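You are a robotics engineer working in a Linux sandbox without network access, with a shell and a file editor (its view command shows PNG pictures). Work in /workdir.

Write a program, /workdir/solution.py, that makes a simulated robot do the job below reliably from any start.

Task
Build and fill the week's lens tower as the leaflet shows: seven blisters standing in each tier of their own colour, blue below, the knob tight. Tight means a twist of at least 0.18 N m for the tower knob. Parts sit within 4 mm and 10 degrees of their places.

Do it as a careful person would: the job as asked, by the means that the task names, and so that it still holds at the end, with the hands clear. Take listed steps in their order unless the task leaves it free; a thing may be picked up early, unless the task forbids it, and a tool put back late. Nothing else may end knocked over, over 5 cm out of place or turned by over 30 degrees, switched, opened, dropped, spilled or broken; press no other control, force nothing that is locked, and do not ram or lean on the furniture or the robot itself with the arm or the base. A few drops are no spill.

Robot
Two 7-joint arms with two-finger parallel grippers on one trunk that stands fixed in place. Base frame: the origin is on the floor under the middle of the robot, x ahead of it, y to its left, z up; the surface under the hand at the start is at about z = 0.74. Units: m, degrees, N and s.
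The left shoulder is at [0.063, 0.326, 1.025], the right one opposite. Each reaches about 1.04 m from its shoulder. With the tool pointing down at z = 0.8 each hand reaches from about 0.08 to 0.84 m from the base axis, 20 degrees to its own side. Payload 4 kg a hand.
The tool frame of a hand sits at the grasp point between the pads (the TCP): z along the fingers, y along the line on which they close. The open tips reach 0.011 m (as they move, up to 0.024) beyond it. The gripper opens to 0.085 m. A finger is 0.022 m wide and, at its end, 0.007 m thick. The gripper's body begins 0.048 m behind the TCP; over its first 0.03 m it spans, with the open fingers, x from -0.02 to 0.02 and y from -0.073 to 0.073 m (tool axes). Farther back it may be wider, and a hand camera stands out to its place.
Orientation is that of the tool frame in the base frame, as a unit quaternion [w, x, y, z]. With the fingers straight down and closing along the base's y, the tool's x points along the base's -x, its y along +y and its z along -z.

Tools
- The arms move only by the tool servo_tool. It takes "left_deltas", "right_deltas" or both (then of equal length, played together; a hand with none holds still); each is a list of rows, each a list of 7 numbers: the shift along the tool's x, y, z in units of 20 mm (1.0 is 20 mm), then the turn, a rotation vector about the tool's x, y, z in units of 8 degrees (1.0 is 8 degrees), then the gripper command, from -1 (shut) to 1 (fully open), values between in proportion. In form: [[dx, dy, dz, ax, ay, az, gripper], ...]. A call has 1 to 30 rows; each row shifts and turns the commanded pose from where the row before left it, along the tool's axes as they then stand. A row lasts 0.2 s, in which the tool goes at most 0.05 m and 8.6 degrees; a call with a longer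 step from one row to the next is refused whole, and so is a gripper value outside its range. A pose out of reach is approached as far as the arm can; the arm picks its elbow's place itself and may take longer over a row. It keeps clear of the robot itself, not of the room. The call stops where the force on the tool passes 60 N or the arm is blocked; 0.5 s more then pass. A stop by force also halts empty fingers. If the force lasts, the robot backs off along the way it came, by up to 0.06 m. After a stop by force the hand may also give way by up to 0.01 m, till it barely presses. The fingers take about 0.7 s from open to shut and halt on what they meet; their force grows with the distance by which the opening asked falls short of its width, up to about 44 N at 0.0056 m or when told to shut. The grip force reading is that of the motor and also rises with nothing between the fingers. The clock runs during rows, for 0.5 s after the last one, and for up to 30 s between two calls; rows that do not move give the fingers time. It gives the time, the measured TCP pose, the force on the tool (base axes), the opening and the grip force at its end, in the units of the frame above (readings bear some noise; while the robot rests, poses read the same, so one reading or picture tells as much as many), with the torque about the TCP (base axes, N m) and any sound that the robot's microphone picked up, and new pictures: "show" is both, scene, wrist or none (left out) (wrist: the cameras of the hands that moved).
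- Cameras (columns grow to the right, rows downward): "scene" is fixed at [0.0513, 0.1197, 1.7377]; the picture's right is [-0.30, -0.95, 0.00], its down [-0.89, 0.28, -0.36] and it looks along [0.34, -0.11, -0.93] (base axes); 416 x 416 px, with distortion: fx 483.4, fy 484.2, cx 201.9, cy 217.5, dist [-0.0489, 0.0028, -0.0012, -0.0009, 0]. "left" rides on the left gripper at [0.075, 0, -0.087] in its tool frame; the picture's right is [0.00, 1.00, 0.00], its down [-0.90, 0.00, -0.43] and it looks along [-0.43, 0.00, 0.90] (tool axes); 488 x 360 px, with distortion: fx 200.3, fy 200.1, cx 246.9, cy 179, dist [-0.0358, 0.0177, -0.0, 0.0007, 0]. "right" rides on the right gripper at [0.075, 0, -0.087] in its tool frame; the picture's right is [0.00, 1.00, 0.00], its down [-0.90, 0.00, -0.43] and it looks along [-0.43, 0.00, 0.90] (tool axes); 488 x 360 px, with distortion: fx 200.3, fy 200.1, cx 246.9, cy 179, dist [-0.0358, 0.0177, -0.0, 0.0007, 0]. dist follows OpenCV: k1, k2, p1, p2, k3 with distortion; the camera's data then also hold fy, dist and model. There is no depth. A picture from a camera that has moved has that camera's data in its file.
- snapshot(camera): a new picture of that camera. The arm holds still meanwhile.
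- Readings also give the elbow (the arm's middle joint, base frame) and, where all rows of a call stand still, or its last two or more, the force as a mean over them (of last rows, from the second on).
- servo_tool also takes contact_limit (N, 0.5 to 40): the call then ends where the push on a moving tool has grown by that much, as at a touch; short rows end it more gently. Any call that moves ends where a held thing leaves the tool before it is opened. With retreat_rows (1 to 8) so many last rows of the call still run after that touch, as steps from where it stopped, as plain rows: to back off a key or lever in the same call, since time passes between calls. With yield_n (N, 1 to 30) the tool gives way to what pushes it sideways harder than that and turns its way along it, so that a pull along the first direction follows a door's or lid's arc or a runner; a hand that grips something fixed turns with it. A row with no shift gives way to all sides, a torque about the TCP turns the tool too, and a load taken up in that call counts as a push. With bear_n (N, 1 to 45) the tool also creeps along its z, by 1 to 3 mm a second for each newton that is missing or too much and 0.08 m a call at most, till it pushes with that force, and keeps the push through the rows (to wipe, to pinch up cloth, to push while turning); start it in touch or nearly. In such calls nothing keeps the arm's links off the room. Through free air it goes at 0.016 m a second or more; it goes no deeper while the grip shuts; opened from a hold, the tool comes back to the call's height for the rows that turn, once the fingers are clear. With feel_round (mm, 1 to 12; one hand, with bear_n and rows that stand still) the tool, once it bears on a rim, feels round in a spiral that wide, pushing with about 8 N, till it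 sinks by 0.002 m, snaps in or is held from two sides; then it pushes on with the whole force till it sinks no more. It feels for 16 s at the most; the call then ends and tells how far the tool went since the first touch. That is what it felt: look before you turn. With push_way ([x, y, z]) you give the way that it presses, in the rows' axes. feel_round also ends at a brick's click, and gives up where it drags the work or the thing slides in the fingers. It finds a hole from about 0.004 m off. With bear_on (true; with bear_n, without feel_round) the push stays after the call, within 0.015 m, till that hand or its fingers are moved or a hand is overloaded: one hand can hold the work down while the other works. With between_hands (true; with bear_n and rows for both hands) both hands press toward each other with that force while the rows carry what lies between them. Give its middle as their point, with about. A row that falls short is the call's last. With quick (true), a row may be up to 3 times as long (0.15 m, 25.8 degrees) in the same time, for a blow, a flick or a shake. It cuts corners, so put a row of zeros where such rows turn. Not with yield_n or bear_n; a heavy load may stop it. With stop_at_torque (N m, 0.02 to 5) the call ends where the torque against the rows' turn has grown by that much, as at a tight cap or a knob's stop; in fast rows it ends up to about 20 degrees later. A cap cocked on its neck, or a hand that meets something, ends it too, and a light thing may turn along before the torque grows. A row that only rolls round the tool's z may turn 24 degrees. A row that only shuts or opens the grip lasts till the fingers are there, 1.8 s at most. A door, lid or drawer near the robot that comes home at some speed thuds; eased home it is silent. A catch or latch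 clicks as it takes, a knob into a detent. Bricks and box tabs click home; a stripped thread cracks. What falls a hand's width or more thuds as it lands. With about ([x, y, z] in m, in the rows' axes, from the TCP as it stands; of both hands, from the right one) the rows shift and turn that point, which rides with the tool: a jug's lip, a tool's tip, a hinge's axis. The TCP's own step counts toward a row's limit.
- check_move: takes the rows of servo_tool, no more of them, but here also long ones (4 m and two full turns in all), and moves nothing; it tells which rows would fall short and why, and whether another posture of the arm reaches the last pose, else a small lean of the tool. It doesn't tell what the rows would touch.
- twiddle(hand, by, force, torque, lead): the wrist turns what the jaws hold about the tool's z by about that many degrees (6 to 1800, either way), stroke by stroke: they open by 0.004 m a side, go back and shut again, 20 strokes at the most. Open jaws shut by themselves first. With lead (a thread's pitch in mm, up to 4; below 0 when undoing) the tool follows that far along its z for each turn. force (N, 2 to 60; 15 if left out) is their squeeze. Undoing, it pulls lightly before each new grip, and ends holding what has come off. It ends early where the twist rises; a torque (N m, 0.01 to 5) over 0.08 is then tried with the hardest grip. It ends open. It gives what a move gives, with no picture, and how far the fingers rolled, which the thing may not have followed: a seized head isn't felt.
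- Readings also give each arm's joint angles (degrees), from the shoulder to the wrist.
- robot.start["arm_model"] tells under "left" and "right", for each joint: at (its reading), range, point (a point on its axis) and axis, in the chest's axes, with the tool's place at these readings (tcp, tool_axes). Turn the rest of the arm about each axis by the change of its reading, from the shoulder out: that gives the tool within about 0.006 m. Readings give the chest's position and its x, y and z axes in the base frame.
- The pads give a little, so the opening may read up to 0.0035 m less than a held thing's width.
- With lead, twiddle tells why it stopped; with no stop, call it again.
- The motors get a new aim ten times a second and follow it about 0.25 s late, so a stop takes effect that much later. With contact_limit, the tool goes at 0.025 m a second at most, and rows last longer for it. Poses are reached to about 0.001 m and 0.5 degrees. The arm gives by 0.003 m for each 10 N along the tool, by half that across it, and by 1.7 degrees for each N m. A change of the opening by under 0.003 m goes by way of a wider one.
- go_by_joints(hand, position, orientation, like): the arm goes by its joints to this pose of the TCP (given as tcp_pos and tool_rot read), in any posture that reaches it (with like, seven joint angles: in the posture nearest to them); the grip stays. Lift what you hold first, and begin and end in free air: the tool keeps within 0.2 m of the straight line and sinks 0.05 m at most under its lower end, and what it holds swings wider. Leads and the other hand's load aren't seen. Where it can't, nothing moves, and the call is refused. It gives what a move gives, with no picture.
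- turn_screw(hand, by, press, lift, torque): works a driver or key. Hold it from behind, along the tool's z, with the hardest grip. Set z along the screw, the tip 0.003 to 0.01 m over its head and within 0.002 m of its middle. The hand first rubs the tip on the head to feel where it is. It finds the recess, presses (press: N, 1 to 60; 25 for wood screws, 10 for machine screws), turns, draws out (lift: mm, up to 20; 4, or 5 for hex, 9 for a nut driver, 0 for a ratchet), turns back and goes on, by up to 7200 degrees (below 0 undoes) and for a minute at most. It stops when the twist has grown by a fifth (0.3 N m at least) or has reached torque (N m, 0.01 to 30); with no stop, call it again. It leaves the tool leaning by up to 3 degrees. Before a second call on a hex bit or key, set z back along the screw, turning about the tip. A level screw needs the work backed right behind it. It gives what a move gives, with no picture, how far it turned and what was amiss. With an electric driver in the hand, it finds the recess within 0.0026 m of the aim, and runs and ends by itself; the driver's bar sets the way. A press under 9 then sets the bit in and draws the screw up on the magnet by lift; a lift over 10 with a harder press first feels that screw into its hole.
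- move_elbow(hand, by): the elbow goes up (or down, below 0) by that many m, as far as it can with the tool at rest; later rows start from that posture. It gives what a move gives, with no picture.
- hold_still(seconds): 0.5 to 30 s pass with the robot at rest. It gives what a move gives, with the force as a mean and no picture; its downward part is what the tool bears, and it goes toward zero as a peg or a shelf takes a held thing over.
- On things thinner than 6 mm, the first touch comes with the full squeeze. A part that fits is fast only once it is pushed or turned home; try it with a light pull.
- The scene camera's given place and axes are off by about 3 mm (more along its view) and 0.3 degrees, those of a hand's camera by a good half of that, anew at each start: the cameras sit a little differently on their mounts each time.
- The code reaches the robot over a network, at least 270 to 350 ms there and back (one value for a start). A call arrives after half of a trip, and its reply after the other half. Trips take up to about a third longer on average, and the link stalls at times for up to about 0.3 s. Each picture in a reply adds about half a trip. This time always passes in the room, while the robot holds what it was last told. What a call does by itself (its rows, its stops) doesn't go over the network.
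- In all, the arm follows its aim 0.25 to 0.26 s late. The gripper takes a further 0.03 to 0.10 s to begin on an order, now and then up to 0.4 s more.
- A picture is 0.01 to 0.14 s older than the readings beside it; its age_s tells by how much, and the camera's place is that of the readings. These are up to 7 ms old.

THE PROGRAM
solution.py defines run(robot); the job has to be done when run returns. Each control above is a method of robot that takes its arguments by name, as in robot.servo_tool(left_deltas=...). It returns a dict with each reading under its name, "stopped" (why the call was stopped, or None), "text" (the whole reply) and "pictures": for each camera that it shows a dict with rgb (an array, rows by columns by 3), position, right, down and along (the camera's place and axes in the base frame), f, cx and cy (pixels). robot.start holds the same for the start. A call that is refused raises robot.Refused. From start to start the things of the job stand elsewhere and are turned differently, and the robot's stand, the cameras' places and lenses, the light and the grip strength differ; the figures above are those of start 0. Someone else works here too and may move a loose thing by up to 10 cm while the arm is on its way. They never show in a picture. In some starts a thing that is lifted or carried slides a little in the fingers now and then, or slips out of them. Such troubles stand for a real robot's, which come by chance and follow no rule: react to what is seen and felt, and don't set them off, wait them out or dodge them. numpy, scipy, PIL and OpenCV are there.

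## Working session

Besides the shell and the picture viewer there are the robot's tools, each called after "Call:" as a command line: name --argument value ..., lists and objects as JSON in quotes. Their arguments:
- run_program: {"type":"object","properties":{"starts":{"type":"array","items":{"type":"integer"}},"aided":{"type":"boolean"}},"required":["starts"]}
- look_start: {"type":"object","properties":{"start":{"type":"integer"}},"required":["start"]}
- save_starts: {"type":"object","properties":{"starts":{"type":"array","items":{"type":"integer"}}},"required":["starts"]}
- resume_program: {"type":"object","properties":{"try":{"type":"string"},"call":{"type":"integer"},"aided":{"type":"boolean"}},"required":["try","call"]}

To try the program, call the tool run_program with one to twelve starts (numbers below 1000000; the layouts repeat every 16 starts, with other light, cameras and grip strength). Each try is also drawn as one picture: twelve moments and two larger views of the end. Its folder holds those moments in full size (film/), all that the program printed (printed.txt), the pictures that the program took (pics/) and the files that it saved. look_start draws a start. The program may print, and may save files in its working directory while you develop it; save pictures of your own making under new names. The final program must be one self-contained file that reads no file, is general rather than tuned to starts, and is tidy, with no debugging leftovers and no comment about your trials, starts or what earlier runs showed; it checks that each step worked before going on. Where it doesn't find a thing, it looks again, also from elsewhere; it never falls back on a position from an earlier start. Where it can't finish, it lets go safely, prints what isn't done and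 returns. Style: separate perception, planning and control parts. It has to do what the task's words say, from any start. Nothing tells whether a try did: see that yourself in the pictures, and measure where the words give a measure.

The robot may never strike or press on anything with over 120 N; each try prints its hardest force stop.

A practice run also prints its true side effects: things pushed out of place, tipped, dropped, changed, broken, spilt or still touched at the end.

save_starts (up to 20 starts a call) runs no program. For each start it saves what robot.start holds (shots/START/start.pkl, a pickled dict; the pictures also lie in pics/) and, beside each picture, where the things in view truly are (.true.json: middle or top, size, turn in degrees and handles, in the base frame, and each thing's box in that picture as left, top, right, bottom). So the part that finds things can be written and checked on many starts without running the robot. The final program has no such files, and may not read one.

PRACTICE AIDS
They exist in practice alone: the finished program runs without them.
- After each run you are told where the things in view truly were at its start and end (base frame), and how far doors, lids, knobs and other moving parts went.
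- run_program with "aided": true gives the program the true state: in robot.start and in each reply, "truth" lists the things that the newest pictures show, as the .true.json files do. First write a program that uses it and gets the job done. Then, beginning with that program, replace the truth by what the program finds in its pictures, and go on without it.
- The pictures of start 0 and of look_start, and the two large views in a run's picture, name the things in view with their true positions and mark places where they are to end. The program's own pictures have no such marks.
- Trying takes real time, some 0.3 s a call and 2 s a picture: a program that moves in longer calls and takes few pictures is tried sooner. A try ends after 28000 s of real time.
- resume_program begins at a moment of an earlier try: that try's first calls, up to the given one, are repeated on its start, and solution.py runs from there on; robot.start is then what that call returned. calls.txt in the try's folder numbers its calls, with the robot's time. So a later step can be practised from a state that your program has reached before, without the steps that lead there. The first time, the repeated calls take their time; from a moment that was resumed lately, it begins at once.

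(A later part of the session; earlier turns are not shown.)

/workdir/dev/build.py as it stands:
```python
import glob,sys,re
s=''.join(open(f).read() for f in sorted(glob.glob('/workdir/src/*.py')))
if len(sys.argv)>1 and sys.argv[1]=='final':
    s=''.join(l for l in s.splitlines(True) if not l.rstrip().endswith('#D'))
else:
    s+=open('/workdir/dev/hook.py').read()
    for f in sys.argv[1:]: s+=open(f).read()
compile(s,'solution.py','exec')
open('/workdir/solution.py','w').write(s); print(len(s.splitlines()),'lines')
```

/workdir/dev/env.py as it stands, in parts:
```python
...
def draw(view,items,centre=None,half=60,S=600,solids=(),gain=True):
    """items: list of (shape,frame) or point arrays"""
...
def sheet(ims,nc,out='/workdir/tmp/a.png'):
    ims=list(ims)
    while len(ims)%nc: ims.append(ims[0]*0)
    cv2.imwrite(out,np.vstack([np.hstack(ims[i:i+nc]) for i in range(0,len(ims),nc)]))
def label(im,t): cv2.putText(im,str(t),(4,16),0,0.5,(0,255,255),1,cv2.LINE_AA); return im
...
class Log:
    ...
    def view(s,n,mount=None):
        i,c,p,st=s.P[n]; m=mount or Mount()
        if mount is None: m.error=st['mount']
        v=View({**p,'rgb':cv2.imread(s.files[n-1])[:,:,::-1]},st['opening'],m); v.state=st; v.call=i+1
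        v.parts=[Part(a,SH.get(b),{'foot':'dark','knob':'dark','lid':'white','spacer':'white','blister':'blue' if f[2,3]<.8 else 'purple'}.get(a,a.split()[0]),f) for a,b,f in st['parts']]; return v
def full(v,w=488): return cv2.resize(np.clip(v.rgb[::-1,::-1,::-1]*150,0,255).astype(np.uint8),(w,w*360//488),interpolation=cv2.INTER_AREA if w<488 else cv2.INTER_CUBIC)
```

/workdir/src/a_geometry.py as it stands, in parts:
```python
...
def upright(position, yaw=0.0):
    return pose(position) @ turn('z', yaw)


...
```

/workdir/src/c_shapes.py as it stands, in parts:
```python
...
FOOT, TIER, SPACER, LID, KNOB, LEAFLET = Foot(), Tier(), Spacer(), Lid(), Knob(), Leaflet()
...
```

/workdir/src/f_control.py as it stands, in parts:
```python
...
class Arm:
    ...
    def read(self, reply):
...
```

```bash
cd /workdir; cat src/d_stray.py; cat dev/env.py
```

```text
# ======================================================================================
# Perception: finding a part that has fallen, however it lies
# ======================================================================================

BODY, LABEL, EITHER = range(3)


def covered(view, solids, margin=2):
    """1 in the pixels on which the solids stand."""
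    mask = np.zeros(view.rgb.shape[:2], np.uint8)
    for solid in solids:
        corners = solid.corners()
        if (carry(inverse(view.camera), corners)[:, 2] > 0.01).all():
            cv2.fillConvexPoly(mask, cv2.convexHull(np.round(view.project(corners)).astype(np.int32)), 1)
    return cv2.dilate(mask, np.ones((2 * margin + 1,) * 2, np.uint8)).astype(np.float32)


class Evidence:
    """How far each pixel of a view speaks for the body or the label of a missing part."""

    def __init__(self, view, colour, others):
        body = {'white': view.colours['white'] + view.colours['dark'],
                'dark': view.colours['black']}.get(colour, view.colours[colour])
        label = view.colours['label']
        known_grey = covered(view, [solid for other in others if other.shape not in (TIER, RACK)
                                    for solid in other.solids()])
        known_body = covered(view, [solid for other in others if other.colour == colour
                                    for solid in other.solids()], 3)
        if colour == 'white':
            known_body = known_grey
        body, label = (body * (1 - known_body) - 0.6 * (1 - body),
                       label * (1 - known_grey) - 0.15 * (1 - label) - 0.6 * body)
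        self.view = view
        self.sharp = np.dstack([body, label, np.maximum(body, label)]) * view.open_sight[..., None]
        self.blurred = cv2.GaussianBlur(self.sharp, (0, 0), 2)
        self.hint = np.maximum(np.maximum(body, label * known_body * (colour != 'dark')), 0) * view.open_sight


def surface(shape):
    """Points on a part's outside, their normals times their areas, and what each looks like."""
    solids = shape.solids(pose())
    spacing = 3.5 * MM if size_of(shape) < 0.04 else 9 * MM
    points, normals = (np.vstack(field) for field in zip(*(solid.skin(spacing) for solid in solids)))
    outside = np.all([solid.distance(points + unit(normals) * 0.1 * MM) > 0 for solid in solids], 0)
    points, normals = points[outside], normals[outside]
    kinds = np.full(len(points), BODY)
    if isinstance(shape, Blister):
        front = normals[:, 1] < 0
        kinds[front & (np.abs(points[:, 0]) < 7 * MM)] = EITHER
        kinds[front & (points[:, 2] < shape.rail_height)] = LABEL
    return points - UP * shape.height / 2, normals, kinds


def size_of(shape):
    return shape.height / 2 if isinstance(shape, Blister) else shape.radius


def support_for(skin, middles, evidence, sharp=True):
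    """For each pose of a part's middle: the evidence on its silhouettes, and their area."""
    points, normals, kinds = skin
    axes = middles[:, :3, :3].astype(np.float32)
    placed = points.astype(np.float32) @ axes.transpose(0, 2, 1) + middles[:, None, :3, 3].astype(np.float32)
    total, area = np.zeros(len(middles)), np.zeros(len(middles))
    for item in evidence:
        sight = np.einsum('nij,ni->nj', axes, unit(item.view.eye - middles[:, :3, 3]))
        weight = np.maximum(sight @ normals.T, 0)
        facing = np.nonzero(weight)
        pixels = np.zeros((*weight.shape, 2), np.float32)
        pixels[facing] = item.view.project(placed[facing])
        values = item.view.at(pixels, item.sharp if sharp else item.blurred)[:, np.arange(len(kinds)), kinds]
        total += (weight * values).sum(1)
        area += weight.sum(1)
    sunk = np.maximum(TABLE_TOP - placed[..., 2].min(1), 0)
    on_its_head = soft(-middles[:, 2, 2], 0.7, 0.9) * (kinds != BODY).any()
    return total - area * (sunk / 0.02 + 0.3 * on_its_head), area


def likely_spots(shape, evidence, near, span, most=3):
    """The points in space, near a place, at which all the views show something unexplained."""
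    size = size_of(shape)
    steps = np.arange(-span, span, size / 5)
    grid = np.array(list(product(near[0] + steps, near[1] + steps, np.arange(MAT_TOP, 0.93, size / 4))))
    votes, counts = np.zeros(len(grid)), np.zeros(len(grid))
    for item in evidence:
        view = item.view
        blur = 0.4 * size * view.focal[0] / np.linalg.norm(view.eye - (*near[:2], MAT_TOP))
        pixels = view.project(grid).reshape(len(steps), -1, 2)
        seen = view.at(pixels, view.open_sight).ravel()
        votes += seen * np.sqrt(view.at(pixels, cv2.GaussianBlur(item.hint, (0, 0), blur)).ravel())
        counts += seen
    votes /= np.maximum(counts, min(len(evidence), 2.5))
    spots = []
    while len(spots) < most and votes.max() > 0.3:
        spots.append(grid[votes.argmax()])
        votes[np.linalg.norm(grid - spots[-1], axis=1) < 1.3 * size] = 0
    return spots


def dome_contrast(middle, views):
    """Above 0 where the back of a blister is rougher at its dome than at its top, as it should be."""
    patch = np.array(list(product(np.arange(-10, 11), [-1.6], np.arange(6, 20)))) * MM
    contrast = 0.0
    for view in views:
        facing = max(unit(view.eye - place(middle)) @ middle[:3, 1] - 0.3, 0)
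        dome, top = (np.log(view.at(view.project(carry(middle, patch * (1, 1, end)))[None]) @ LIGHT + 0.05).std()
                     for end in (-1, 1))
        contrast += facing * (dome - top) / (dome + top + 1e-6)
    return contrast


def climb(skin, middles, evidence, size, random, first_stage=0):
    """Improves each pose by trial, in ever smaller steps, and drops the worse ones on the way."""
    for keep, reach, sharp in ((48, 1.0, False), (24, 0.6, False), (12, 0.35, True), (6, 0.15, True))[first_stage:]:
        middles = middles[:keep]
        for _ in range(3):
            steps = random.normal(size=(len(middles), 1200 // keep, 6)) * reach * np.repeat([0.13 * size, 0.17], 3)
            steps[:, 0] = 0
            tries = (middles[:, None] @ nudges(steps.reshape(-1, 6)).reshape(*steps.shape[:2], 4, 4))
            scores = support_for(skin, tries.reshape(-1, 4, 4), evidence, sharp)[0].reshape(steps.shape[:2])
            middles = tries[np.arange(len(tries)), scores.argmax(1)][np.argsort(-scores.max(1))]
    return middles[0]


def rough_poses(shape, colour, views, others, near, span):
    """Yields (agreement, pose) for the part at each spot that looks like it."""
    evidence = [Evidence(view, colour, others) for view in views]
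    skin, size, random = surface(shape), size_of(shape), np.random.default_rng(0)
    for spot in likely_spots(shape, evidence, near, span):
        middles = np.tile(np.eye(4), (5000, 1, 1))
        middles[:, :3, :3] = Rotation.from_quat(random.normal(size=(len(middles), 4))).as_matrix()
        middles[:, :3, 3] = spot + random.normal(size=(len(middles), 3)) * size / 4
        scores = support_for(skin, middles, evidence, sharp=False)[0]
        best = climb(skin, middles[np.argsort(-scores)], evidence, size, random)
        if shape is BLISTER and best[2, 2] < 0.7 and dome_contrast(best, views) < -0.2:
            best = climb(skin, (best @ turn('y', 180))[None], evidence, size, random, 2)
        if shape is not BLISTER and best[2, 2] < 0:
            best = best @ turn('x', 180)
        (total,), (area,) = support_for(skin, best[None], evidence)
        yield total / area, best @ shift(z=-shape.height / 2)


def squared_up(frame, shape, within):
    """The pose turned about its middle so that its steepest axis is plumb, if it nearly is."""
    axis = frame[:3, np.abs(frame[2, :3]).argmax()]
    axis = axis * np.sign(axis[2])
    if axis[2] < np.cos(np.radians(within)):
        return frame
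    middle = pose(carry(frame, UP * shape.height / 2))
    swing = unit(np.cross(axis, UP)) * np.arccos(min(axis[2], 1))
    return middle @ nudge(np.r_[0, 0, 0, swing]) @ inverse(middle) @ frame


def standing_blister(frame, views, solids):
    """The fit of a blister that stands near `frame` in a rack or on the mat or the table."""
    top = carry(frame, UP * 35 * MM)
    guesses = [upright((*top[:2], level), heading(frame)) for level in (RACK_FLOOR, MAT_TOP, TABLE_TOP)]
    guess = search_shape(SUNK_BLISTER, guesses, views, 4 * MM, MM, solids)[0][1]
    return fit_level(SUNK_BLISTER, guess, views, solids)


def find_fallen(shape, colour, views, others, near, span):
    """Gives the pose of a part in any attitude, and whether it stands as it should; or None."""
    solids = [solid for other in others if other.shape is not RACK for solid in other.solids()]
    for agreement, rough in rough_poses(shape, colour, views, others, near, span):
        if shape is TIER:
            rough = search_shape(TIER, [rough @ turn('z', yaw) for yaw in np.arange(0, DAY_ANGLE, 4)],
                                 views, 4 * MM, solids=solids)[0][1]
        doubt = (*[0.1 * size_of(shape)] * 3, 5, 5, 5 if shape in (BLISTER, TIER) else 1e-3)
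        fit = fit_shape(shape, rough, views, doubt, solids, (3, 2, 1.5) if shape is BLISTER else (6, 4, 2, 1.5))
        note('fallen? %.2f share %.2f' % (agreement, fit.share), brief(rough), brief(fit.pose))  #D
        if agreement < 0.25 or (fit.share < 0.3 and agreement < 0.55):
            continue
        if shape is BLISTER and tilt(fit.pose) < 15:
            standing = standing_blister(fit.pose, views, solids)
            note('standing? %.2f' % standing.share, brief(standing.pose))  #D
            if standing.share > max(0.55, fit.share - 0.1):
                return standing.pose, True
        return squared_up(fit.pose if fit.share > 0.45 else rough, shape, 5), False
    return None
import glob,pickle,sys,os
def source(names=None):
    fs=sorted(glob.glob('/workdir/src/*.py'))
    return ''.join(open(f).read() for f in fs)
for _f in sorted(glob.glob('/workdir/src/*.py')): exec(compile(open(_f).read(),_f,'exec'))
exec(open('/workdir/dev/hook.py').read()); _S['echo']=True
np.set_printoptions(precision=2,suppress=True,linewidth=170)
def q2R(q): return Rotation.from_quat([q[1],q[2],q[3],q[0]]).as_matrix()
def oldview(f,mount=None):
    d=pickle.load(open(f,'rb')); v=View(d['pic'],d['op'],mount or Mount()); v.truth=d['truth']; return v
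def draw(view,items,centre=None,half=60,S=600,solids=(),gain=True):
    """items: list of (shape,frame) or point arrays"""
    pts=[]
    for it in items:
        if isinstance(it,tuple):
            sh,fr=it; o=sh.outline(carry(inverse(fr),view.eye)); P=carry(fr,o.points); P=P[view.sees(P,[*solids,*sh.masks(fr)])]
        else: P=np.array(it).reshape(-1,3)
        pts.append(view.project(P))
    c=np.vstack(pts).mean(0) if centre is None else view.project(np.array(centre))
    k=S/(2*half); M=np.array([[-k,0,S/2+k*c[0]],[0,-k,S/2+k*c[1]]])
    im=cv2.warpAffine(view.rgb[:,:,::-1].copy(),M,(S,S),flags=cv2.INTER_CUBIC)
    im=im*(245./np.percentile(im,99.7) if gain else 150)
    im=np.clip(im,0,255).astype(np.uint8)
    for p,col in zip(pts,[(0,0,255),(0,255,0),(0,255,255),(255,0,255)]*9):
        for q in p@M[:,:2].T+M[:,2]: cv2.circle(im,(int(q[0]*16),int(q[1]*16)),20,col,-1,cv2.LINE_AA,4)
    return im
def sheet(ims,nc,out='/workdir/tmp/a.png'):
    ims=list(ims)
    while len(ims)%nc: ims.append(ims[0]*0)
    cv2.imwrite(out,np.vstack([np.hstack(ims[i:i+nc]) for i in range(0,len(ims),nc)]))
def label(im,t): cv2.putText(im,str(t),(4,16),0,0.5,(0,255,255),1,cv2.LINE_AA); return im
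SH={'Foot':FOOT,'Tier':TIER,'Spacer':SPACER,'Lid':LID,'Knob':KNOB,'Blister':BLISTER,'Leaflet':LEAFLET,'Rack':RACK}
class Log:
    def __init__(s,d):
        s.d=d if d.startswith('/') else '/workdir/runs/'+d; s.L=pickle.load(open(s.d+'/log.pkl','rb')); s.P={}
        for i,e in enumerate(s.L):
            for c,p in e.get('pics',{}).items(): s.P[p['no']]=(i,c,p,e.get('state'))
        s.files=[f for f in sorted(glob.glob(s.d+'/pics/*.png')) if not os.path.basename(f).startswith('000_')]
        s.files.sort(key=lambda f:int(os.path.basename(f).split('_')[0]))
    def view(s,n,mount=None):
        i,c,p,st=s.P[n]; m=mount or Mount()
        if mount is None: m.error=st['mount']
        v=View({**p,'rgb':cv2.imread(s.files[n-1])[:,:,::-1]},st['opening'],m); v.state=st; v.call=i+1
        v.parts=[Part(a,SH.get(b),{'foot':'dark','knob':'dark','lid':'white','spacer':'white','blister':'blue' if f[2,3]<.8 else 'purple'}.get(a,a.split()[0]),f) for a,b,f in st['parts']]; return v
def full(v,w=488): return cv2.resize(np.clip(v.rgb[::-1,::-1,::-1]*150,0,255).astype(np.uint8),(w,w*360//488),interpolation=cv2.INTER_AREA if w<488 else cv2.INTER_CUBIC)
```

```bash
cd /workdir; python dev/build.py; ls runs | tail -5
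```

```text
2209 lines
016_start2
017_start2
018_start2
019_start2
020_start2
```

Call:
run_program --starts '[0,4,8,11]' --aided true

```text
start 0: the program ran to its end; ended at 736 s after 420 calls; force stops 0; side effects: week spacer1 is still touched; picture: runs/021_start0/film.png
truly, at the start (base frame, m): tower foot middle [0.471, 0.05, 0.829], turned -90.0 degrees; blue tier middle [0.494, 0.257, 0.765], turned -38.0 degrees; spacer ring middle [0.247, 0.346, 0.761], turned 165.0 degrees; blue lens blister middle [0.376, 0.165, 0.775], turned 0.0 degrees; blue lens blister middle [0.376, 0.217, 0.775], turned 0.0 degrees; blue lens blister middle [0.376, 0.269, 0.775], turned 0.0 degrees; blue lens blister middle [0.376, 0.321, 0.775], turned 0.0 degrees; blue lens blister middle [0.296, 0.191, 0.775], turned 0.0 degrees; blue lens blister middle [0.296, 0.243, 0.775], turned 0.0 degrees; blue lens blister middle [0.296, 0.295, 0.775], turned 0.0 degrees; purple tier middle [0.496, -0.118, 0.765], turned -90.0 degrees; spacer ring middle [0.314, -0.308, 0.753], turned -132.0 degrees; purple lens blister middle [0.376, -0.065, 0.775], turned -180.0 degrees; purple lens blister middle [0.376, -0.117, 0.775], turned -180.0 degrees; purple lens blister middle [0.376, -0.169, 0.775], turned -180.0 degrees; purple lens blister middle [0.376, -0.221, 0.775], turned -180.0 degrees
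truly, at the end (base frame, m): tower foot middle [0.471, 0.051, 0.829], turned -90.0 degrees; blue tier middle [0.471, 0.051, 0.781], turned -36.0 degrees; spacer ring middle [0.47, 0.051, 0.811], turned 169.0 degrees; blue lens blister middle [0.431, 0.049, 0.791], turned -179.0 degrees; blue lens blister middle [0.444, 0.081, 0.791], turned 131.0 degrees; blue lens blister middle [0.478, 0.09, 0.791], turned 80.0 degrees; blue lens blister middle [0.506, 0.07, 0.791], turned 28.0 degrees; blue lens blister middle [0.507, 0.035, 0.791], turned -24.0 degrees; blue lens blister middle [0.481, 0.012, 0.791], turned -75.0 degrees; blue lens blister middle [0.447, 0.019, 0.791], turned -126.0 degrees; purple tier middle [0.496, -0.118, 0.765], turned -90.0 degrees; spacer ring middle [0.47, 0.05, 0.944], turned -127.0 degrees; purple lens blister middle [0.376, -0.065, 0.775], turned -180.0 degrees; purple lens blister middle [0.376, -0.117, 0.775], turned -180.0 degrees; purple lens blister middle [0.376, -0.169, 0.775], turned -180.0 degrees; purple lens blister middle [0.376, -0.221, 0.775], turned -180.0 degrees
the spacer does not go down the post
put_down
    for spot, yaw in product(self.scene.free_spots(size_of(shape), place(arm.tool)), range(0, 360, 30)):
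                             ~~~~~~~~~~~~~~~~~~~~~^^^^^^^^^^^^^^^^^^^^^^^^^^^^^^^^^
  File "solution.py", line 1327, in free_spots
    hull = cv2.convexHull(np.array(self.mat_points, np.float32)[:, :2])
cv2.error: OpenCV(4.12.0) /io/opencv/modules/imgproc/src/convhull.cpp:143: error: (-215:Assertion failed) total >= 0 && (depth == CV_32F || depth == CV_32S) in function 'convexHull'

start 4: the program ran to its end; ended at 408 s after 197 calls; force stops 0; side effects: week blue0 is still touched; picture: runs/021_start4/film.png
truly, at the start (base frame, m): tower foot middle [0.471, 0.05, 0.829], turned -90.0 degrees; blue tier middle [0.496, 0.218, 0.765], turned -90.0 degrees; spacer ring middle [0.557, 0.332, 0.761], turned -113.0 degrees; blue lens blister middle [0.376, 0.165, 0.775], turned 0.0 degrees; blue lens blister middle [0.376, 0.217, 0.775], turned 0.0 degrees; blue lens blister middle [0.376, 0.269, 0.775], turned 0.0 degrees; blue lens blister middle [0.376, 0.321, 0.775], turned 0.0 degrees; blue lens blister middle [0.296, 0.191, 0.775], turned 0.0 degrees; blue lens blister middle [0.296, 0.243, 0.775], turned 0.0 degrees; blue lens blister middle [0.296, 0.295, 0.775], turned 0.0 degrees; purple tier middle [0.496, -0.118, 0.765], turned -90.0 degrees; spacer ring middle [0.276, -0.282, 0.757], turned -147.0 degrees; purple lens blister middle [0.376, -0.065, 0.775], turned -180.0 degrees; purple lens blister middle [0.376, -0.117, 0.775], turned -180.0 degrees; purple lens blister middle [0.376, -0.169, 0.775], turned -180.0 degrees; purple lens blister middle [0.376, -0.221, 0.775], turned -180.0 degrees
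truly, at the end (base frame, m): tower foot middle [0.471, 0.05, 0.829], turned -90.0 degrees; blue tier middle [0.471, 0.051, 0.781], turned -90.0 degrees; spacer ring middle [0.557, 0.332, 0.761], turned -113.0 degrees; blue lens blister middle [0.446, 0.168, 0.818], turned 12.0 degrees; blue lens blister middle [0.376, 0.217, 0.775], turned 0.0 degrees; blue lens blister middle [0.376, 0.269, 0.775], turned 0.0 degrees; blue lens blister middle [0.376, 0.321, 0.775], turned 0.0 degrees; blue lens blister middle [0.296, 0.191, 0.775], turned 0.0 degrees; blue lens blister middle [0.296, 0.243, 0.775], turned 0.0 degrees; blue lens blister middle [0.296, 0.295, 0.775], turned 0.0 degrees; spacer ring middle [0.276, -0.282, 0.757], turned -147.0 degrees; purple lens blister middle [0.376, -0.065, 0.775], turned -180.0 degrees; purple lens blister middle [0.376, -0.169, 0.775], turned -180.0 degrees; purple lens blister middle [0.376, -0.221, 0.775], turned -180.0 degrees; purple lens blister middle [0.296, -0.091, 0.775], turned -180.0 degrees; purple lens blister middle [0.296, -0.143, 0.775], turned -180.0 degrees
the blue blister slipped out of the left hand
put_down
    for spot, yaw in product(self.scene.free_spots(size_of(shape), place(arm.tool)), range(0, 360, 30)):
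                             ~~~~~~~~~~~~~~~~~~~~~^^^^^^^^^^^^^^^^^^^^^^^^^^^^^^^^^
  File "solution.py", line 1327, in free_spots
    hull = cv2.convexHull(np.array(self.mat_points, np.float32)[:, :2])
cv2.error: OpenCV(4.12.0) /io/opencv/modules/imgproc/src/convhull.cpp:143: error: (-215:Assertion failed) total >= 0 && (depth == CV_32F || depth == CV_32S) in function 'convexHull'

start 8: the program ran to its end; ended at 893 s after 489 calls; force stops 0; side effects: week spacer0 is still touched; picture: runs/021_start8/film.png
truly, at the start (base frame, m): tower foot middle [0.571, 0.05, 0.829], turned -90.0 degrees; blue tier middle [0.596, 0.218, 0.765], turned -90.0 degrees; spacer ring middle [0.683, 0.317, 0.757], turned 13.0 degrees; blue lens blister middle [0.476, 0.165, 0.775], turned 0.0 degrees; blue lens blister middle [0.476, 0.217, 0.775], turned 0.0 degrees; blue lens blister middle [0.476, 0.269, 0.775], turned 0.0 degrees; blue lens blister middle [0.476, 0.321, 0.775], turned 0.0 degrees; blue lens blister middle [0.396, 0.191, 0.775], turned 0.0 degrees; blue lens blister middle [0.396, 0.243, 0.775], turned 0.0 degrees; blue lens blister middle [0.396, 0.295, 0.775], turned 0.0 degrees; purple tier middle [0.596, -0.118, 0.765], turned -90.0 degrees; spacer ring middle [0.384, -0.243, 0.761], turned -178.0 degrees; purple lens blister middle [0.476, -0.065, 0.775], turned -180.0 degrees; purple lens blister middle [0.476, -0.117, 0.775], turned -180.0 degrees; purple lens blister middle [0.476, -0.169, 0.775], turned -180.0 degrees; purple lens blister middle [0.476, -0.221, 0.775], turned -180.0 degrees
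truly, at the end (base frame, m): tower foot middle [0.569, 0.052, 0.829], turned -90.0 degrees; blue tier middle [0.57, 0.051, 0.781], turned -90.0 degrees; spacer ring middle [0.57, 0.05, 0.943], turned 7.0 degrees; blue lens blister middle [0.605, 0.068, 0.791], turned 26.0 degrees; blue lens blister middle [0.606, 0.034, 0.791], turned -26.0 degrees; blue lens blister middle [0.578, 0.012, 0.791], turned -77.0 degrees; blue lens blister middle [0.544, 0.02, 0.791], turned -129.0 degrees; blue lens blister middle [0.53, 0.051, 0.791], turned -180.0 degrees; blue lens blister middle [0.545, 0.082, 0.791], turned 129.0 degrees; blue lens blister middle [0.578, 0.09, 0.791], turned 77.0 degrees; purple tier middle [0.596, -0.118, 0.765], turned -90.0 degrees; spacer ring middle [0.57, 0.051, 0.811], turned 162.0 degrees; dust cover middle [0.406, 0.05, 0.756], turned -90.0 degrees; tower knob middle [0.488, -0.294, 0.75], turned -85.0 degrees; brown work board middle [0.506, 0.05, 0.752], turned -90.0 degrees; leaflet middle [0.839, -0.014, 0.873], turned -86.0 degrees
the right arm finds no way
the spacer does not go down the post
put_down
    for spot, yaw in product(self.scene.free_spots(size_of(shape), place(arm.tool)), range(0, 360, 30)):
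                             ~~~~~~~~~~~~~~~~~~~~~^^^^^^^^^^^^^^^^^^^^^^^^^^^^^^^^^
  File "solution.py", line 1327, in free_spots
    hull = cv2.convexHull(np.array(self.mat_points, np.float32)[:, :2])
cv2.error: OpenCV(4.12.0) /io/opencv/modules/imgproc/src/convhull.cpp:143: error: (-215:Assertion failed) total >= 0 && (depth == CV_32F || depth == CV_32S) in function 'convexHull'

start 11: the program ran to its end; ended at 147 s after 79 calls; force stops 0; side effects: week tier0 is still touched; picture: runs/021_start11/film.png
truly, at the start (base frame, m): tower foot middle [0.594, -0.054, 0.829], turned 13.0 degrees; blue tier middle [0.596, 0.118, 0.765], turned -90.0 degrees; spacer ring middle [0.656, 0.216, 0.761], turned -172.0 degrees; blue lens blister middle [0.476, 0.065, 0.775], turned 0.0 degrees; blue lens blister middle [0.476, 0.117, 0.775], turned 0.0 degrees; blue lens blister middle [0.476, 0.169, 0.775], turned 0.0 degrees; blue lens blister middle [0.476, 0.221, 0.775], turned 0.0 degrees; blue lens blister middle [0.396, 0.091, 0.775], turned 0.0 degrees; blue lens blister middle [0.396, 0.143, 0.775], turned 0.0 degrees; blue lens blister middle [0.396, 0.195, 0.775], turned 0.0 degrees; purple tier middle [0.685, -0.375, 0.763], turned -156.0 degrees; spacer ring middle [0.384, -0.408, 0.753], turned -123.0 degrees; purple lens blister middle [0.476, -0.165, 0.775], turned -180.0 degrees; purple lens blister middle [0.476, -0.217, 0.775], turned -180.0 degrees; purple lens blister middle [0.476, -0.269, 0.775], turned -180.0 degrees; purple lens blister middle [0.476, -0.321, 0.775], turned -180.0 degrees
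truly, at the end (base frame, m): tower foot middle [0.594, -0.054, 0.829], turned 13.0 degrees; blue tier middle [0.592, 0.064, 0.997], turned -85.0 degrees; spacer ring middle [0.656, 0.216, 0.761], turned -172.0 degrees; blue lens blister middle [0.476, 0.065, 0.775], turned 0.0 degrees; blue lens blister middle [0.476, 0.117, 0.775], turned 0.0 degrees; blue lens blister middle [0.476, 0.169, 0.775], turned 0.0 degrees; blue lens blister middle [0.476, 0.221, 0.775], turned 0.0 degrees; blue lens blister middle [0.396, 0.091, 0.775], turned 0.0 degrees; blue lens blister middle [0.396, 0.143, 0.775], turned 0.0 degrees; blue lens blister middle [0.396, 0.195, 0.775], turned 0.0 degrees; purple tier middle [0.685, -0.375, 0.763], turned -156.0 degrees; spacer ring middle [0.384, -0.408, 0.753], turned -123.0 degrees; purple lens blister middle [0.476, -0.165, 0.775], turned -180.0 degrees; purple lens blister middle [0.476, -0.217, 0.775], turned -180.0 degrees; purple lens blister middle [0.476, -0.269, 0.775], turned -180.0 degrees; purple lens blister middle [0.476, -0.321, 0.775], turned -180.0 degrees
the tower is out of sight
put_down
    for spot, yaw in product(self.scene.free_spots(size_of(shape), place(arm.tool)), range(0, 360, 30)):
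                             ~~~~~~~~~~~~~~~~~~~~~^^^^^^^^^^^^^^^^^^^^^^^^^^^^^^^^^
  File "solution.py", line 1327, in free_spots
    hull = cv2.convexHull(np.array(self.mat_points, np.float32)[:, :2])
cv2.error: OpenCV(4.12.0) /io/opencv/modules/imgproc/src/convhull.cpp:143: error: (-215:Assertion failed) total >= 0 && (depth == CV_32F || depth == CV_32S) in function 'convexHull'
```

```bash
cd /workdir; grep -v "blister?\|recognise\|refit blister\|closed\| grip " runs/021_start0/notes.txt | cut -c1-190 | tail -90
```

```text
[289 495 p56] tower blue tier share 0.97 n 70 moved [ 0.8 -0.6] -0.1 
[289 495 p56] label 5 [1.11, 0.02]
[300 511 p58]    TRUE hold blue blister [0.8 0.8 0.7] z 802 {'yaw': 28.0, 'tilt': 0}
[300 511 p58] tower blue tier share 1.00 n 6 moved [-0.7 -0.3] 0.0 load
[303 515 p59]    TRUE hold blue blister [1.7 0.4 0.6] z 910 {'yaw': 30.0, 'tilt': 12}
[303 515 p59] tower blue tier share 0.99 n 80 moved [-0.3  0.4] -0.2 load
[306 518 p60]    TRUE hold blue blister [1.3 0.2 0.5] z 802 {'yaw': 28.0, 'tilt': 0}
[306 518 p60] tower blue tier share 1.00 n 9 moved [-0.1 -0.9] 0.0 load
[313 530 p60] insert 6 False [-0.   0.5  1. ] F [-0.6 -0.3 -0.2]
[320 543 p61] tower blue tier share 0.89 n 45 moved [0.5 0.4] -0.0 
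[320 543 p61] label 6 [1.12, 0.01]
[320 543 p61] lean 0 gap -10.0
[320 543 p61] lean 10 gap -0.8
[320 543 p61] lean 18 gap -5.2
[320 543 p61] lean 26 gap -1.2
[320 543 p61] lean 34 gap 7.3
[320 543 p61] lean 45 gap 7.3
[335 574 p64]    TRUE hold spacer [ 1.1  1.2 -0.2] z 931 {'yaw': 170.0, 'tilt': 0}
[335 574 p64] hold spacer [0.7 0.1 0.2] [0.4 0.  1.2] [-0.8  0.3  0. ]
[335 574 p64] tower blue tier share 0.85 n 41 moved [-0.   0.3] -0.0 load
[341 589 p64] lower spacer False [ 0.3 -2.8  0.6] F [ 0.3  0.8 -0.3]
[346 595 p65] tower blue tier share 0.86 n 44 moved [-0.2 -0.2] -0.0 
[346 595 p65] on post spacer share 0.06 n 31 [-0.1  0.1 -2.2] 0.0
[349 599 p66] tower blue tier share 0.83 n 42 moved [-0.1 -0.8] 0.0 
[349 599 p66] on post spacer share 0.13 n 31 [ 0.1  0.1 -6.1] -0.0
[360 622 p69] find again spacer [469.8  48.8 798.2] 3 ('(370.2 -113.2 745.5 y-3.8 t23.4)', True)
[375 647 p74] fallen? 0.15 share 0.23 (363.2 -11.7 883.5 y79.4 t32.6) (363.5 -13.1 883.8 y80.0 t33.1)
[375 647 p74] fallen? -0.29 share 0.17 (458.7 -77.1 783.6 y-20.1 t82.1) (458.5 -76.8 782.2 y-18.2 t86.8)
[375 647 p74] fallen? -0.42 share 0.24 (469.0 -153.2 756.6 y170.5 t77.2) (469.2 -154.6 756.8 y162.8 t75.3)
[375 647 p74] find again spacer [ 374.9 -115.5  763. ] 3 None
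[384 672 p77] find again spacer [ 374.9 -115.5  763. ] 3 ('(312.7 -296.7 748.0 y-0.0 t0.0)', True)
[397 696 p80]    TRUE hold spacer [-0.3 -0.8  0.4] z 933 {'yaw': -128.0, 'tilt': 0}
[397 696 p80] hold spacer [0.8 0.6 0.1] [0.2 0.3 0.8] [ 1.1  0.1 -0. ]
[397 696 p80] tower blue tier share 0.93 n 40 moved [ 1.1 -0.5] 0.0 load
[403 710 p80] lower spacer True [-0.2  0.7 21.3] F [ 0.9 -1.6  0.1]
[405 713 p80] lower spacer True [ 0.2  0.7 21.4] F [-1.  -3.   0.7]
[407 716 p80] lower spacer True [-0.1  0.3 21.5] F [1.1 0.2 2. ]
[409 719 p80] lower spacer True [ 1.2 -0.2 21.3] F [-0.9  1.7  0.6]
[411 722 p80] lower spacer True [-0.3  0.1 21.4] F [ 2.  -0.6  0.1]
[413 725 p80] lower spacer True [ 0.1  0.8 21.5] F [-0.8 -0.9  0.2]
[415 728 p80] lower spacer True [-0.3 -0.4 21.5] F [-0.5  1.   0.8]
[417 730 p80] lower spacer True [-0.4  0.5 21.4] F [ 2.8 -0.2  0.3]
[419 733 p80] lower spacer True [ 0.2 -0.5 21.4] F [0.6 0.6 1.4]
[419 733 p80] PRINT the spacer does not go down the post
[420 736 p80] Traceback (most recent call last):
  File "solution.py", line 1909, in bring_to_post
    self.thread(arm)
    ~~~~~~~~~~~^^^^^
  File "solution.py", line 1953, in thread
    raise Trouble(f'the {arm.load.name} does not go down the post')
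<run_path>.Trouble: the spacer does not go down the post

During handling of the above exception, another exception occurred:

Traceback (most recent call last):
  File "solution.py", line 2205, in run
    try: _run(_Proxy(robot))
         ~~~~^^^^^^^^^^^^^^^
  File "solution.py", line 2147, in run
    steps[0][1]()
    ~~~~~~~~~~~^^
  File "solution.py", line 1888, in <lambda>
    ('the first spacer', lambda: self.stack_up('spacer')),
                                 ~~~~~~~~~~~~~^^^^^^^^^^
  File "solution.py", line 1899, in stack_up
    self.scene.add_to_stack(part, self.bring_to_post(part))
                                  ~~~~~~~~~~~~~~~~~~^^^^^^
  File "solution.py", line 1912, in bring_to_post
    self.handler.free_hands(grips)
    ~~~~~~~~~~~~~~~~~~~~~~~^^^^^^^
  File "solution.py", line 1859, in free_hands
    self.put_down(arm, grips, arm)
    ~~~~~~~~~~~~~^^^^^^^^^^^^^^^^^
  File "solution.py", line 1836, in put_down
    for spot, yaw in product(self.scene.free_spots(size_of(shape), place(arm.tool)), range(0, 360, 30)):
                             ~~~~~~~~~~~~~~~~~~~~~^^^^^^^^^^^^^^^^^^^^^^^^^^^^^^^^^
  File "solution.py", line 1327, in free_spots
    hull = cv2.convexHull(np.array(self.mat_points, np.float32)[:, :2])
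cv2.error: OpenCV(4.12.0) /io/opencv/modules/imgproc/src/convhull.cpp:143: error: (-215:Assertion failed) total >= 0 && (depth == CV_32F || depth == CV_32S) in function 'convexHull'


[420 736 p80] PRINT put_down
    for spot, yaw in product(self.scene.free_spots(size_of(shape), place(arm.tool)), range(0, 360, 30)):
                             ~~~~~~~~~~~~~~~~~~~~~^^^^^^^^^^^^^^^^^^^^^^^^^^^^^^^^^
  File "solution.py", line 1327, in free_spots
    hull = cv2.convexHull(np.array(self.mat_points, np.float32)[:, :2])
cv2.error: OpenCV(4.12.0) /io/opencv/modules/imgproc/src/convhull.cpp:143: error: (-215:Assertion failed) total >= 0 && (depth == CV_32F || depth == CV_32S) in function 'convexHull'


[420 736 p80] end cpu 88
```

```bash
cd /workdir; cut -c1-200 runs/021_start4/notes.txt | tail -42 | head -28; echo; cut -c1-200 runs/021_start11/notes.txt | tail -36 | head -22
```

```text
[156 318 p40] fallen? 0.57 share 0.00 (661.7 41.5 749.5 y-115.6 t88.0) (661.7 41.5 749.5 y-115.6 t88.0)
[156 318 p40] find again blue blister [552.3  93.8 763. ] 3 ('(661.7 41.5 749.5 y-115.6 t88.0)', False)
[167 343 p43] fallen? 0.43 share 0.03 (642.1 32.2 766.9 y127.6 t84.0) (641.4 32.1 767.1 y129.4 t83.9)
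[167 343 p43] fallen? 0.43 share 0.04 (643.3 32.3 769.0 y122.7 t85.3) (643.3 32.2 769.0 y122.1 t85.4)
[167 343 p43] fallen? 0.52 share 0.05 (659.4 45.4 886.4 y-75.9 t90.4) (659.2 45.0 886.1 y-25.0 t92.4)
[167 343 p43] find again blue blister [653.   20.2 763. ] 3 None
[178 373 p46] fallen? 0.76 share 0.71 (444.9 143.7 747.4 y71.4 t82.6) (447.4 143.7 754.2 y171.4 t91.6)
[178 373 p46] find again blue blister [520. 140. 763.] 3 ('(447.4 143.7 753.6 y-8.6 t90.0)', False)
[187 388 p49] fallen? 0.82 share 0.69 (445.4 143.4 745.6 y49.4 t81.2) (448.6 144.0 753.4 y126.3 t90.7)
[187 388 p49] find again blue blister [443.4 166.3 763. ] 3 ('(448.6 144.0 753.1 y-53.6 t90.0)', False)
[189 395 p49] grip blue blister left rank 1 w 28 lean 48 (442.8 172.5 775.0 y101.5 t138.0)
[196 406 p49] closed 28.0 [ 0.1 -0.4 -0.9] [-0.4  0.4 -0.5]
[197 408 p49] Traceback (most recent call last):
  File "solution.py", line 2205, in run
    try: _run(_Proxy(robot))
         ~~~~^^^^^^^^^^^^^^^
  File "solution.py", line 2147, in run
    steps[0][1]()
    ~~~~~~~~~~~^^
  File "solution.py", line 1997, in fill_tier
    self.handler.fetch(arm, part, grips)
    ~~~~~~~~~~~~~~~~~~^^^^^^^^^^^^^^^^^^
  File "solution.py", line 1748, in fetch
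    self.put_down(helper, grips, arm)
    ~~~~~~~~~~~~~^^^^^^^^^^^^^^^^^^^^
  File "solution.py", line 1836, in put_down
    for spot, yaw in product(self.scene.free_spots(size_of(shape), place(arm.tool)), range(0, 360, 30)):
                             ~~~~~~~~~~~~~~~~~~~~~^^^^^^^^^^^^^^^^^^^^^^^^^^^^^^^^^

Traceback (most recent call last):
  File "solution.py", line 2205, in run
    try: _run(_Proxy(robot))
         ~~~~^^^^^^^^^^^^^^^
  File "solution.py", line 2147, in run
    steps[0][1]()
    ~~~~~~~~~~~^^
  File "solution.py", line 1886, in <lambda>
    ('the blue tier', lambda: self.stack_up('blue tier')),
                              ~~~~~~~~~~~~~^^^^^^^^^^^^^
  File "solution.py", line 1899, in stack_up
    self.scene.add_to_stack(part, self.bring_to_post(part))
                                  ~~~~~~~~~~~~~~~~~~^^^^^^
  File "solution.py", line 1912, in bring_to_post
    self.handler.free_hands(grips)
    ~~~~~~~~~~~~~~~~~~~~~~~^^^^^^^
  File "solution.py", line 1859, in free_hands
    self.put_down(arm, grips, arm)
    ~~~~~~~~~~~~~^^^^^^^^^^^^^^^^^
  File "solution.py", line 1836, in put_down
    for spot, yaw in product(self.scene.free_spots(size_of(shape), place(arm.tool)), range(0, 360, 30)):
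                             ~~~~~~~~~~~~~~~~~~~~~^^^^^^^^^^^^^^^^^^^^^^^^^^^^^^^^^
```

```bash
cd /workdir; grep -v "blister?\|recognise\|refit blister\| lean [0-9]* gap" runs/021_start0/notes.txt | cut -c1-150 | head -48; echo; grep -v "blister?\|recognise\|refit blister\| lean [0-9]* gap" runs/021_start11/notes.txt | cut -c1-150 | head -22; echo;  grep -v "blister?\|recognise\|refit blister\| lean [0-9]* gap" runs/021_start4/notes.txt | cut -c1-170 | sed -n 12,34p
```

```text
[30 55 p8] mount right [-0.   0.8  1.4] [-0.1  0.1  0. ] [1. 1. 1. 1.] (495.7 -118.0 746.5 y25.8 t0.0)
[44 83 p12] mount left [-0.8  0.   1.7] [-0.3  0.   0. ] [1. 1. 1. 1.] (493.2 256.1 746.0 y26.9 t0.0)
[47 90 p13] tower foot share 0.89 n 94 moved [ 2.3 -0.3] -0.0 
[53 100 p15] grip blue tier left rank 0 w 34 lean 34 (493.5 263.6 794.9 y-93.2 t146.0)
[60 111 p15] closed 33.3 [ 0.2 -0.5  0. ] [0.5 0.4 0.3]
[64 118 p16]    TRUE hold blue tier [ 0.3  1.  -0.9] z 934 {'yaw': -39.0, 'tilt': 0}
[64 118 p16] hold blue tier [0.9 0.9 0.1] [-1.  -0.8 -1.7] [ 0.3  0.4 -0.3]
[64 118 p16] tower foot share 0.77 n 60 moved [-1.3  0.8] 0.0 load
[68 134 p16] lower blue tier False [ 0.8 -0.9  0.7] F [ 2.5 -4.   0.5]
[73 140 p17] on post blue tier share 0.95 n 206 [ 0.9 -0.9 -2.3] -0.1
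[87 166 p21] mount right [-0.4  2.2 -0.9] [ 0.   0.1 -0. ] [1.  0.9 1.  1. ] (470.2 50.6 764.0 y-25.7 t0.0)
[101 193 p25] mount left [-1.   1.6 -0.6] [-0.1  0.   0.1] [1.  1.  1.  0.9] (469.9 49.8 764.0 y-25.7 t0.0)
[104 200 p26] tower blue tier share 0.99 n 179 moved [-0.2 -0.2] 0.2 
[107 206 p27] grip blue blister left rank 0 w 2 lean 8 (296.6 187.4 808.1 y-178.9 t172.0)
[112 213 p27] closed 2.2 [-0.6  0.3 -0.1] [0.5 0.2 0.6]
[116 220 p28]    TRUE hold blue blister [ 0.9  1.8 -0. ] z 801 {'yaw': -25.0, 'tilt': 1}
[116 220 p28] tower blue tier share 1.00 n 9 moved [0.4 0.7] -0.0 load
[119 224 p29]    TRUE hold blue blister [2.3 0.6 0.5] z 909 {'yaw': 30.0, 'tilt': 11}
[119 224 p29] tower blue tier share 0.98 n 226 moved [0.2 0.7] -0.2 load
[122 228 p30]    TRUE hold blue blister [1.1 1.1 1.2] z 802 {'yaw': -25.0, 'tilt': 1}
[122 228 p30] tower blue tier share 1.00 n 9 moved [ 0.1 -0.3] 0.0 load
[126 237 p30] insert 0 False [-0.6  0.5  0.6] F [-0.5 -0.1  0.5]
[131 243 p31] tower blue tier share 0.98 n 165 moved [-0.3 -0.6] 1.3 
[131 243 p31] label 0 [1.05, -0.06]
[134 250 p32] grip blue blister left rank 0 w 2 lean 8 (297.0 239.2 808.1 y-179.1 t172.0)
[137 255 p32] closed 2.2 [ 0.3  0.8 -0.4] [-0.1 -0.  -0. ]
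[141 262 p33]    TRUE hold blue blister [-1.  -0.2 -0.2] z 799 {'yaw': -75.0, 'tilt': 1}
[141 262 p33] tower blue tier share 1.00 n 6 moved [-0.1 -0.4] 0.0 load
[144 265 p34]    TRUE hold blue blister [ 0.   0.6 -0.1] z 909 {'yaw': -90.0, 'tilt': 12}
[144 265 p34] tower blue tier share 0.98 n 195 moved [ 0.4 -0.8] -0.0 load
[147 268 p35]    TRUE hold blue blister [-1.7  0.5  0.8] z 801 {'yaw': -76.0, 'tilt': 1}
[147 268 p35] tower blue tier share 0.89 n 9 moved [-0.5  0.4] 0.0 load
[151 277 p35] insert 1 True [-0.3  1.   6. ] F [-1.6  1.5  1. ]
[155 284 p35] pressed [0.4 0.9 0.9] [-0.1 -0.3  0.4]
[159 288 p36] tower blue tier share 0.99 n 142 moved [-0.   0.1] -0.4 
[159 288 p36] label 1 [0.98, -0.05]
[162 296 p37] grip blue blister left rank 0 w 2 lean 8 (296.6 291.3 808.1 y179.9 t172.0)
[166 303 p37] closed 2.3 [-0.3  0.   0.6] [-0.3 -0.2 -0.4]
[170 310 p38]    TRUE hold blue blister [-1.   0.2  0.2] z 800 {'yaw': -128.0, 'tilt': 0}
[170 310 p38] tower blue tier share 0.44 n 9 moved [-6.5 -2.2] 0.0 load
[173 313 p39]    TRUE hold blue blister [-0.4  0.2 -1. ] z 913 {'yaw': -120.0, 'tilt': 12}
[173 313 p39] tower blue tier share 0.99 n 165 moved [-0.2 -0.3] 0.3 load
[176 316 p40]    TRUE hold blue blister [-1.  -0.2 -0. ] z 801 {'yaw': -127.0, 'tilt': 0}
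[176 316 p40] tower blue tier share 0.89 n 9 moved [0.3 0.7] -0.0 load
[183 327 p40] insert 2 True [ 0.2  1.1 15.4] F [ 0.7  0.3 -0.2]
[190 336 p40] insert 2 True [-0.9 -1.3  5.8] F [ 1.1  0.5 -0.9]
[194 344 p40] pressed [-0.4 -0.2  1.1] [0.7 0.5 0.4]
[198 347 p41] tower blue tier share 0.98 n 122 moved [-0.2  0.6] -0.8 

[30 61 p8] mount right [-0.8  0.2 -2.9] [-0.3  0.2  0. ] [1. 1. 1. 1.] (683.0 -375.2 744.8 y10.4 t6.4)
[47 98 p13] mount left [ 1.3 -1.1 -2.9] [-0.3 -0.1  0. ] [1. 1. 1. 1.] (596.4 116.8 748.5 y25.6 t0.0)
[50 105 p14] tower foot share 0.34 n 93 moved [ 2.  -7.6] 0.0 
[50 105 p14] tower foot share 0.44 n 94 moved [-1.9 -0.8] -0.0 
[53 108 p15] tower foot share 0.47 n 95 moved [ 2.  -8.4] 0.0 
[53 108 p15] tower foot share 0.41 n 94 moved [2.8 2.2] -0.0 
[56 112 p16] tower foot share 0.48 n 97 moved [ 1.6 -9.7] -0.0 
[56 112 p16] tower foot share 0.53 n 95 moved [0.4 1.5] 0.0 
[62 122 p18] grip blue tier left rank 0 w 34 lean 34 (597.0 124.2 794.9 y-94.4 t146.0)
[66 129 p18] closed 33.3 [-0.6 -0.1  0.4] [-0.1  0.   0.2]
[70 136 p19]    TRUE hold blue tier [-0.2  1.7  0.2] z 922 {'yaw': -90.0, 'tilt': 0}
[70 136 p19] hold blue tier [0.9 0.2 0.2] [-0.3  0.8  0.8] [ 0.2 -0.  -0. ]
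[70 136 p19] tower foot share 0.48 n 63 moved [1.5 5.3] -0.0 load
[73 140 p20]    TRUE hold blue tier [ 0.2  0.1 -1.7] z 951 {'yaw': -86.0, 'tilt': 14}
[73 140 p20] tower foot share 1.00 n 23 moved [0.6 7.3] 0.0 load
[73 140 p20] tower foot share 0.00 n 0 moved [-6. -3.] 0.0 load
[76 143 p21]    TRUE hold blue tier [ 0.9  0.9 -1.1] z 922 {'yaw': -86.0, 'tilt': 14}
[76 143 p21] tower foot share 1.00 n 22 moved [1.3 7.7] 0.0 load
[76 143 p21] tower foot share 0.00 n 0 moved [ 6. -3.] 0.0 load
[79 147 p22]    TRUE hold blue tier [ 0.4  1.1 -1.4] z 981 {'yaw': -85.0, 'tilt': 14}
[79 147 p22] tower foot share 0.00 n 0 moved [-6. -3.] 0.0 load
[79 147 p22] tower foot share 1.00 n 8 moved [-3.4 -1.3] -0.0 load

[108 222 p28] mount left [ 0.7  2.7 -1.4] [-0.1  0.  -0. ] [0.8 0.9 0.9 0.8] (469.1 50.7 764.0 y25.8 t0.0)
[111 228 p29] tower blue tier share 0.88 n 185 moved [-0.3 -0.3] 0.2 
[114 233 p30] grip blue blister left rank 0 w 2 lean 8 (375.4 162.1 808.1 y-179.0 t172.0)
[117 238 p30] closed 2.4 [-0.1  0.3 -0.5] [-0.   0.6  0.7]
[120 244 p30] servo_tool stopped stopped in row 7 (left hand): the held thing left the tool; the commanded pose is now the measured one [0.557, 0.0921, 0.8568] [0.3587, -
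[120 244 p30] PRINT the blue blister slipped out of the left hand
[124 247 p31] tower blue tier share 0.93 n 185 moved [-0.1  0.1] -0.1 
[134 265 p34] fallen? 0.46 share 0.33 (628.4 18.0 744.5 y-140.8 t59.9) (628.3 17.9 743.9 y-134.0 t57.5)
[134 265 p34] find again blue blister [552.3  93.8 763. ] 3 ('(628.4 18.0 744.5 y-140.8 t59.9)', False)
[145 289 p37] fallen? 0.53 share 0.08 (639.9 33.5 775.1 y79.6 t89.7) (641.6 32.3 776.2 y81.6 t87.4)
[145 289 p37] fallen? 0.48 share 0.05 (657.6 -66.2 771.6 y-178.4 t100.2) (657.7 -66.6 772.5 y174.4 t97.8)
[145 289 p37] fallen? 0.52 share 0.07 (651.8 35.4 884.4 y-69.0 t92.0) (651.9 34.7 885.9 y-95.9 t89.2)
[145 289 p37] find again blue blister [639.4   1.4 763. ] 3 None
[156 318 p40] fallen? 0.57 share 0.00 (661.7 41.5 749.5 y-115.6 t88.0) (661.7 41.5 749.5 y-115.6 t88.0)
[156 318 p40] find again blue blister [552.3  93.8 763. ] 3 ('(661.7 41.5 749.5 y-115.6 t88.0)', False)
[167 343 p43] fallen? 0.43 share 0.03 (642.1 32.2 766.9 y127.6 t84.0) (641.4 32.1 767.1 y129.4 t83.9)
[167 343 p43] fallen? 0.43 share 0.04 (643.3 32.3 769.0 y122.7 t85.3) (643.3 32.2 769.0 y122.1 t85.4)
[167 343 p43] fallen? 0.52 share 0.05 (659.4 45.4 886.4 y-75.9 t90.4) (659.2 45.0 886.1 y-25.0 t92.4)
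[167 343 p43] find again blue blister [653.   20.2 763. ] 3 None
[178 373 p46] fallen? 0.76 share 0.71 (444.9 143.7 747.4 y71.4 t82.6) (447.4 143.7 754.2 y171.4 t91.6)
[178 373 p46] find again blue blister [520. 140. 763.] 3 ('(447.4 143.7 753.6 y-8.6 t90.0)', False)
[187 388 p49] fallen? 0.82 share 0.69 (445.4 143.4 745.6 y49.4 t81.2) (448.6 144.0 753.4 y126.3 t90.7)
[187 388 p49] find again blue blister [443.4 166.3 763. ] 3 ('(448.6 144.0 753.1 y-53.6 t90.0)', False)
```

```bash
cd /workdir; cat > tmp/g1.py <<'E'
exec(open('/workdir/dev/env.py').read())
L=Log('021_start11'); ims=[]
for n in (14,16,19):
    v=L.view(n); ims.append(label(draw(v,[(FOOT,upright((.594,-.054,.748)))],half=90,S=450),n))
L=Log('021_start0')
for n in (65,66):
    v=L.view(n); ims.append(label(draw(v,[(SPACER,upright((.4705,.0505,.798)))],half=45,S=450),n))
v=L.view(28); ims.append(cv2.resize(full(v),(450,450)))
sheet(ims,3)
E
python tmp/g1.py
```

```text
(no output)
```

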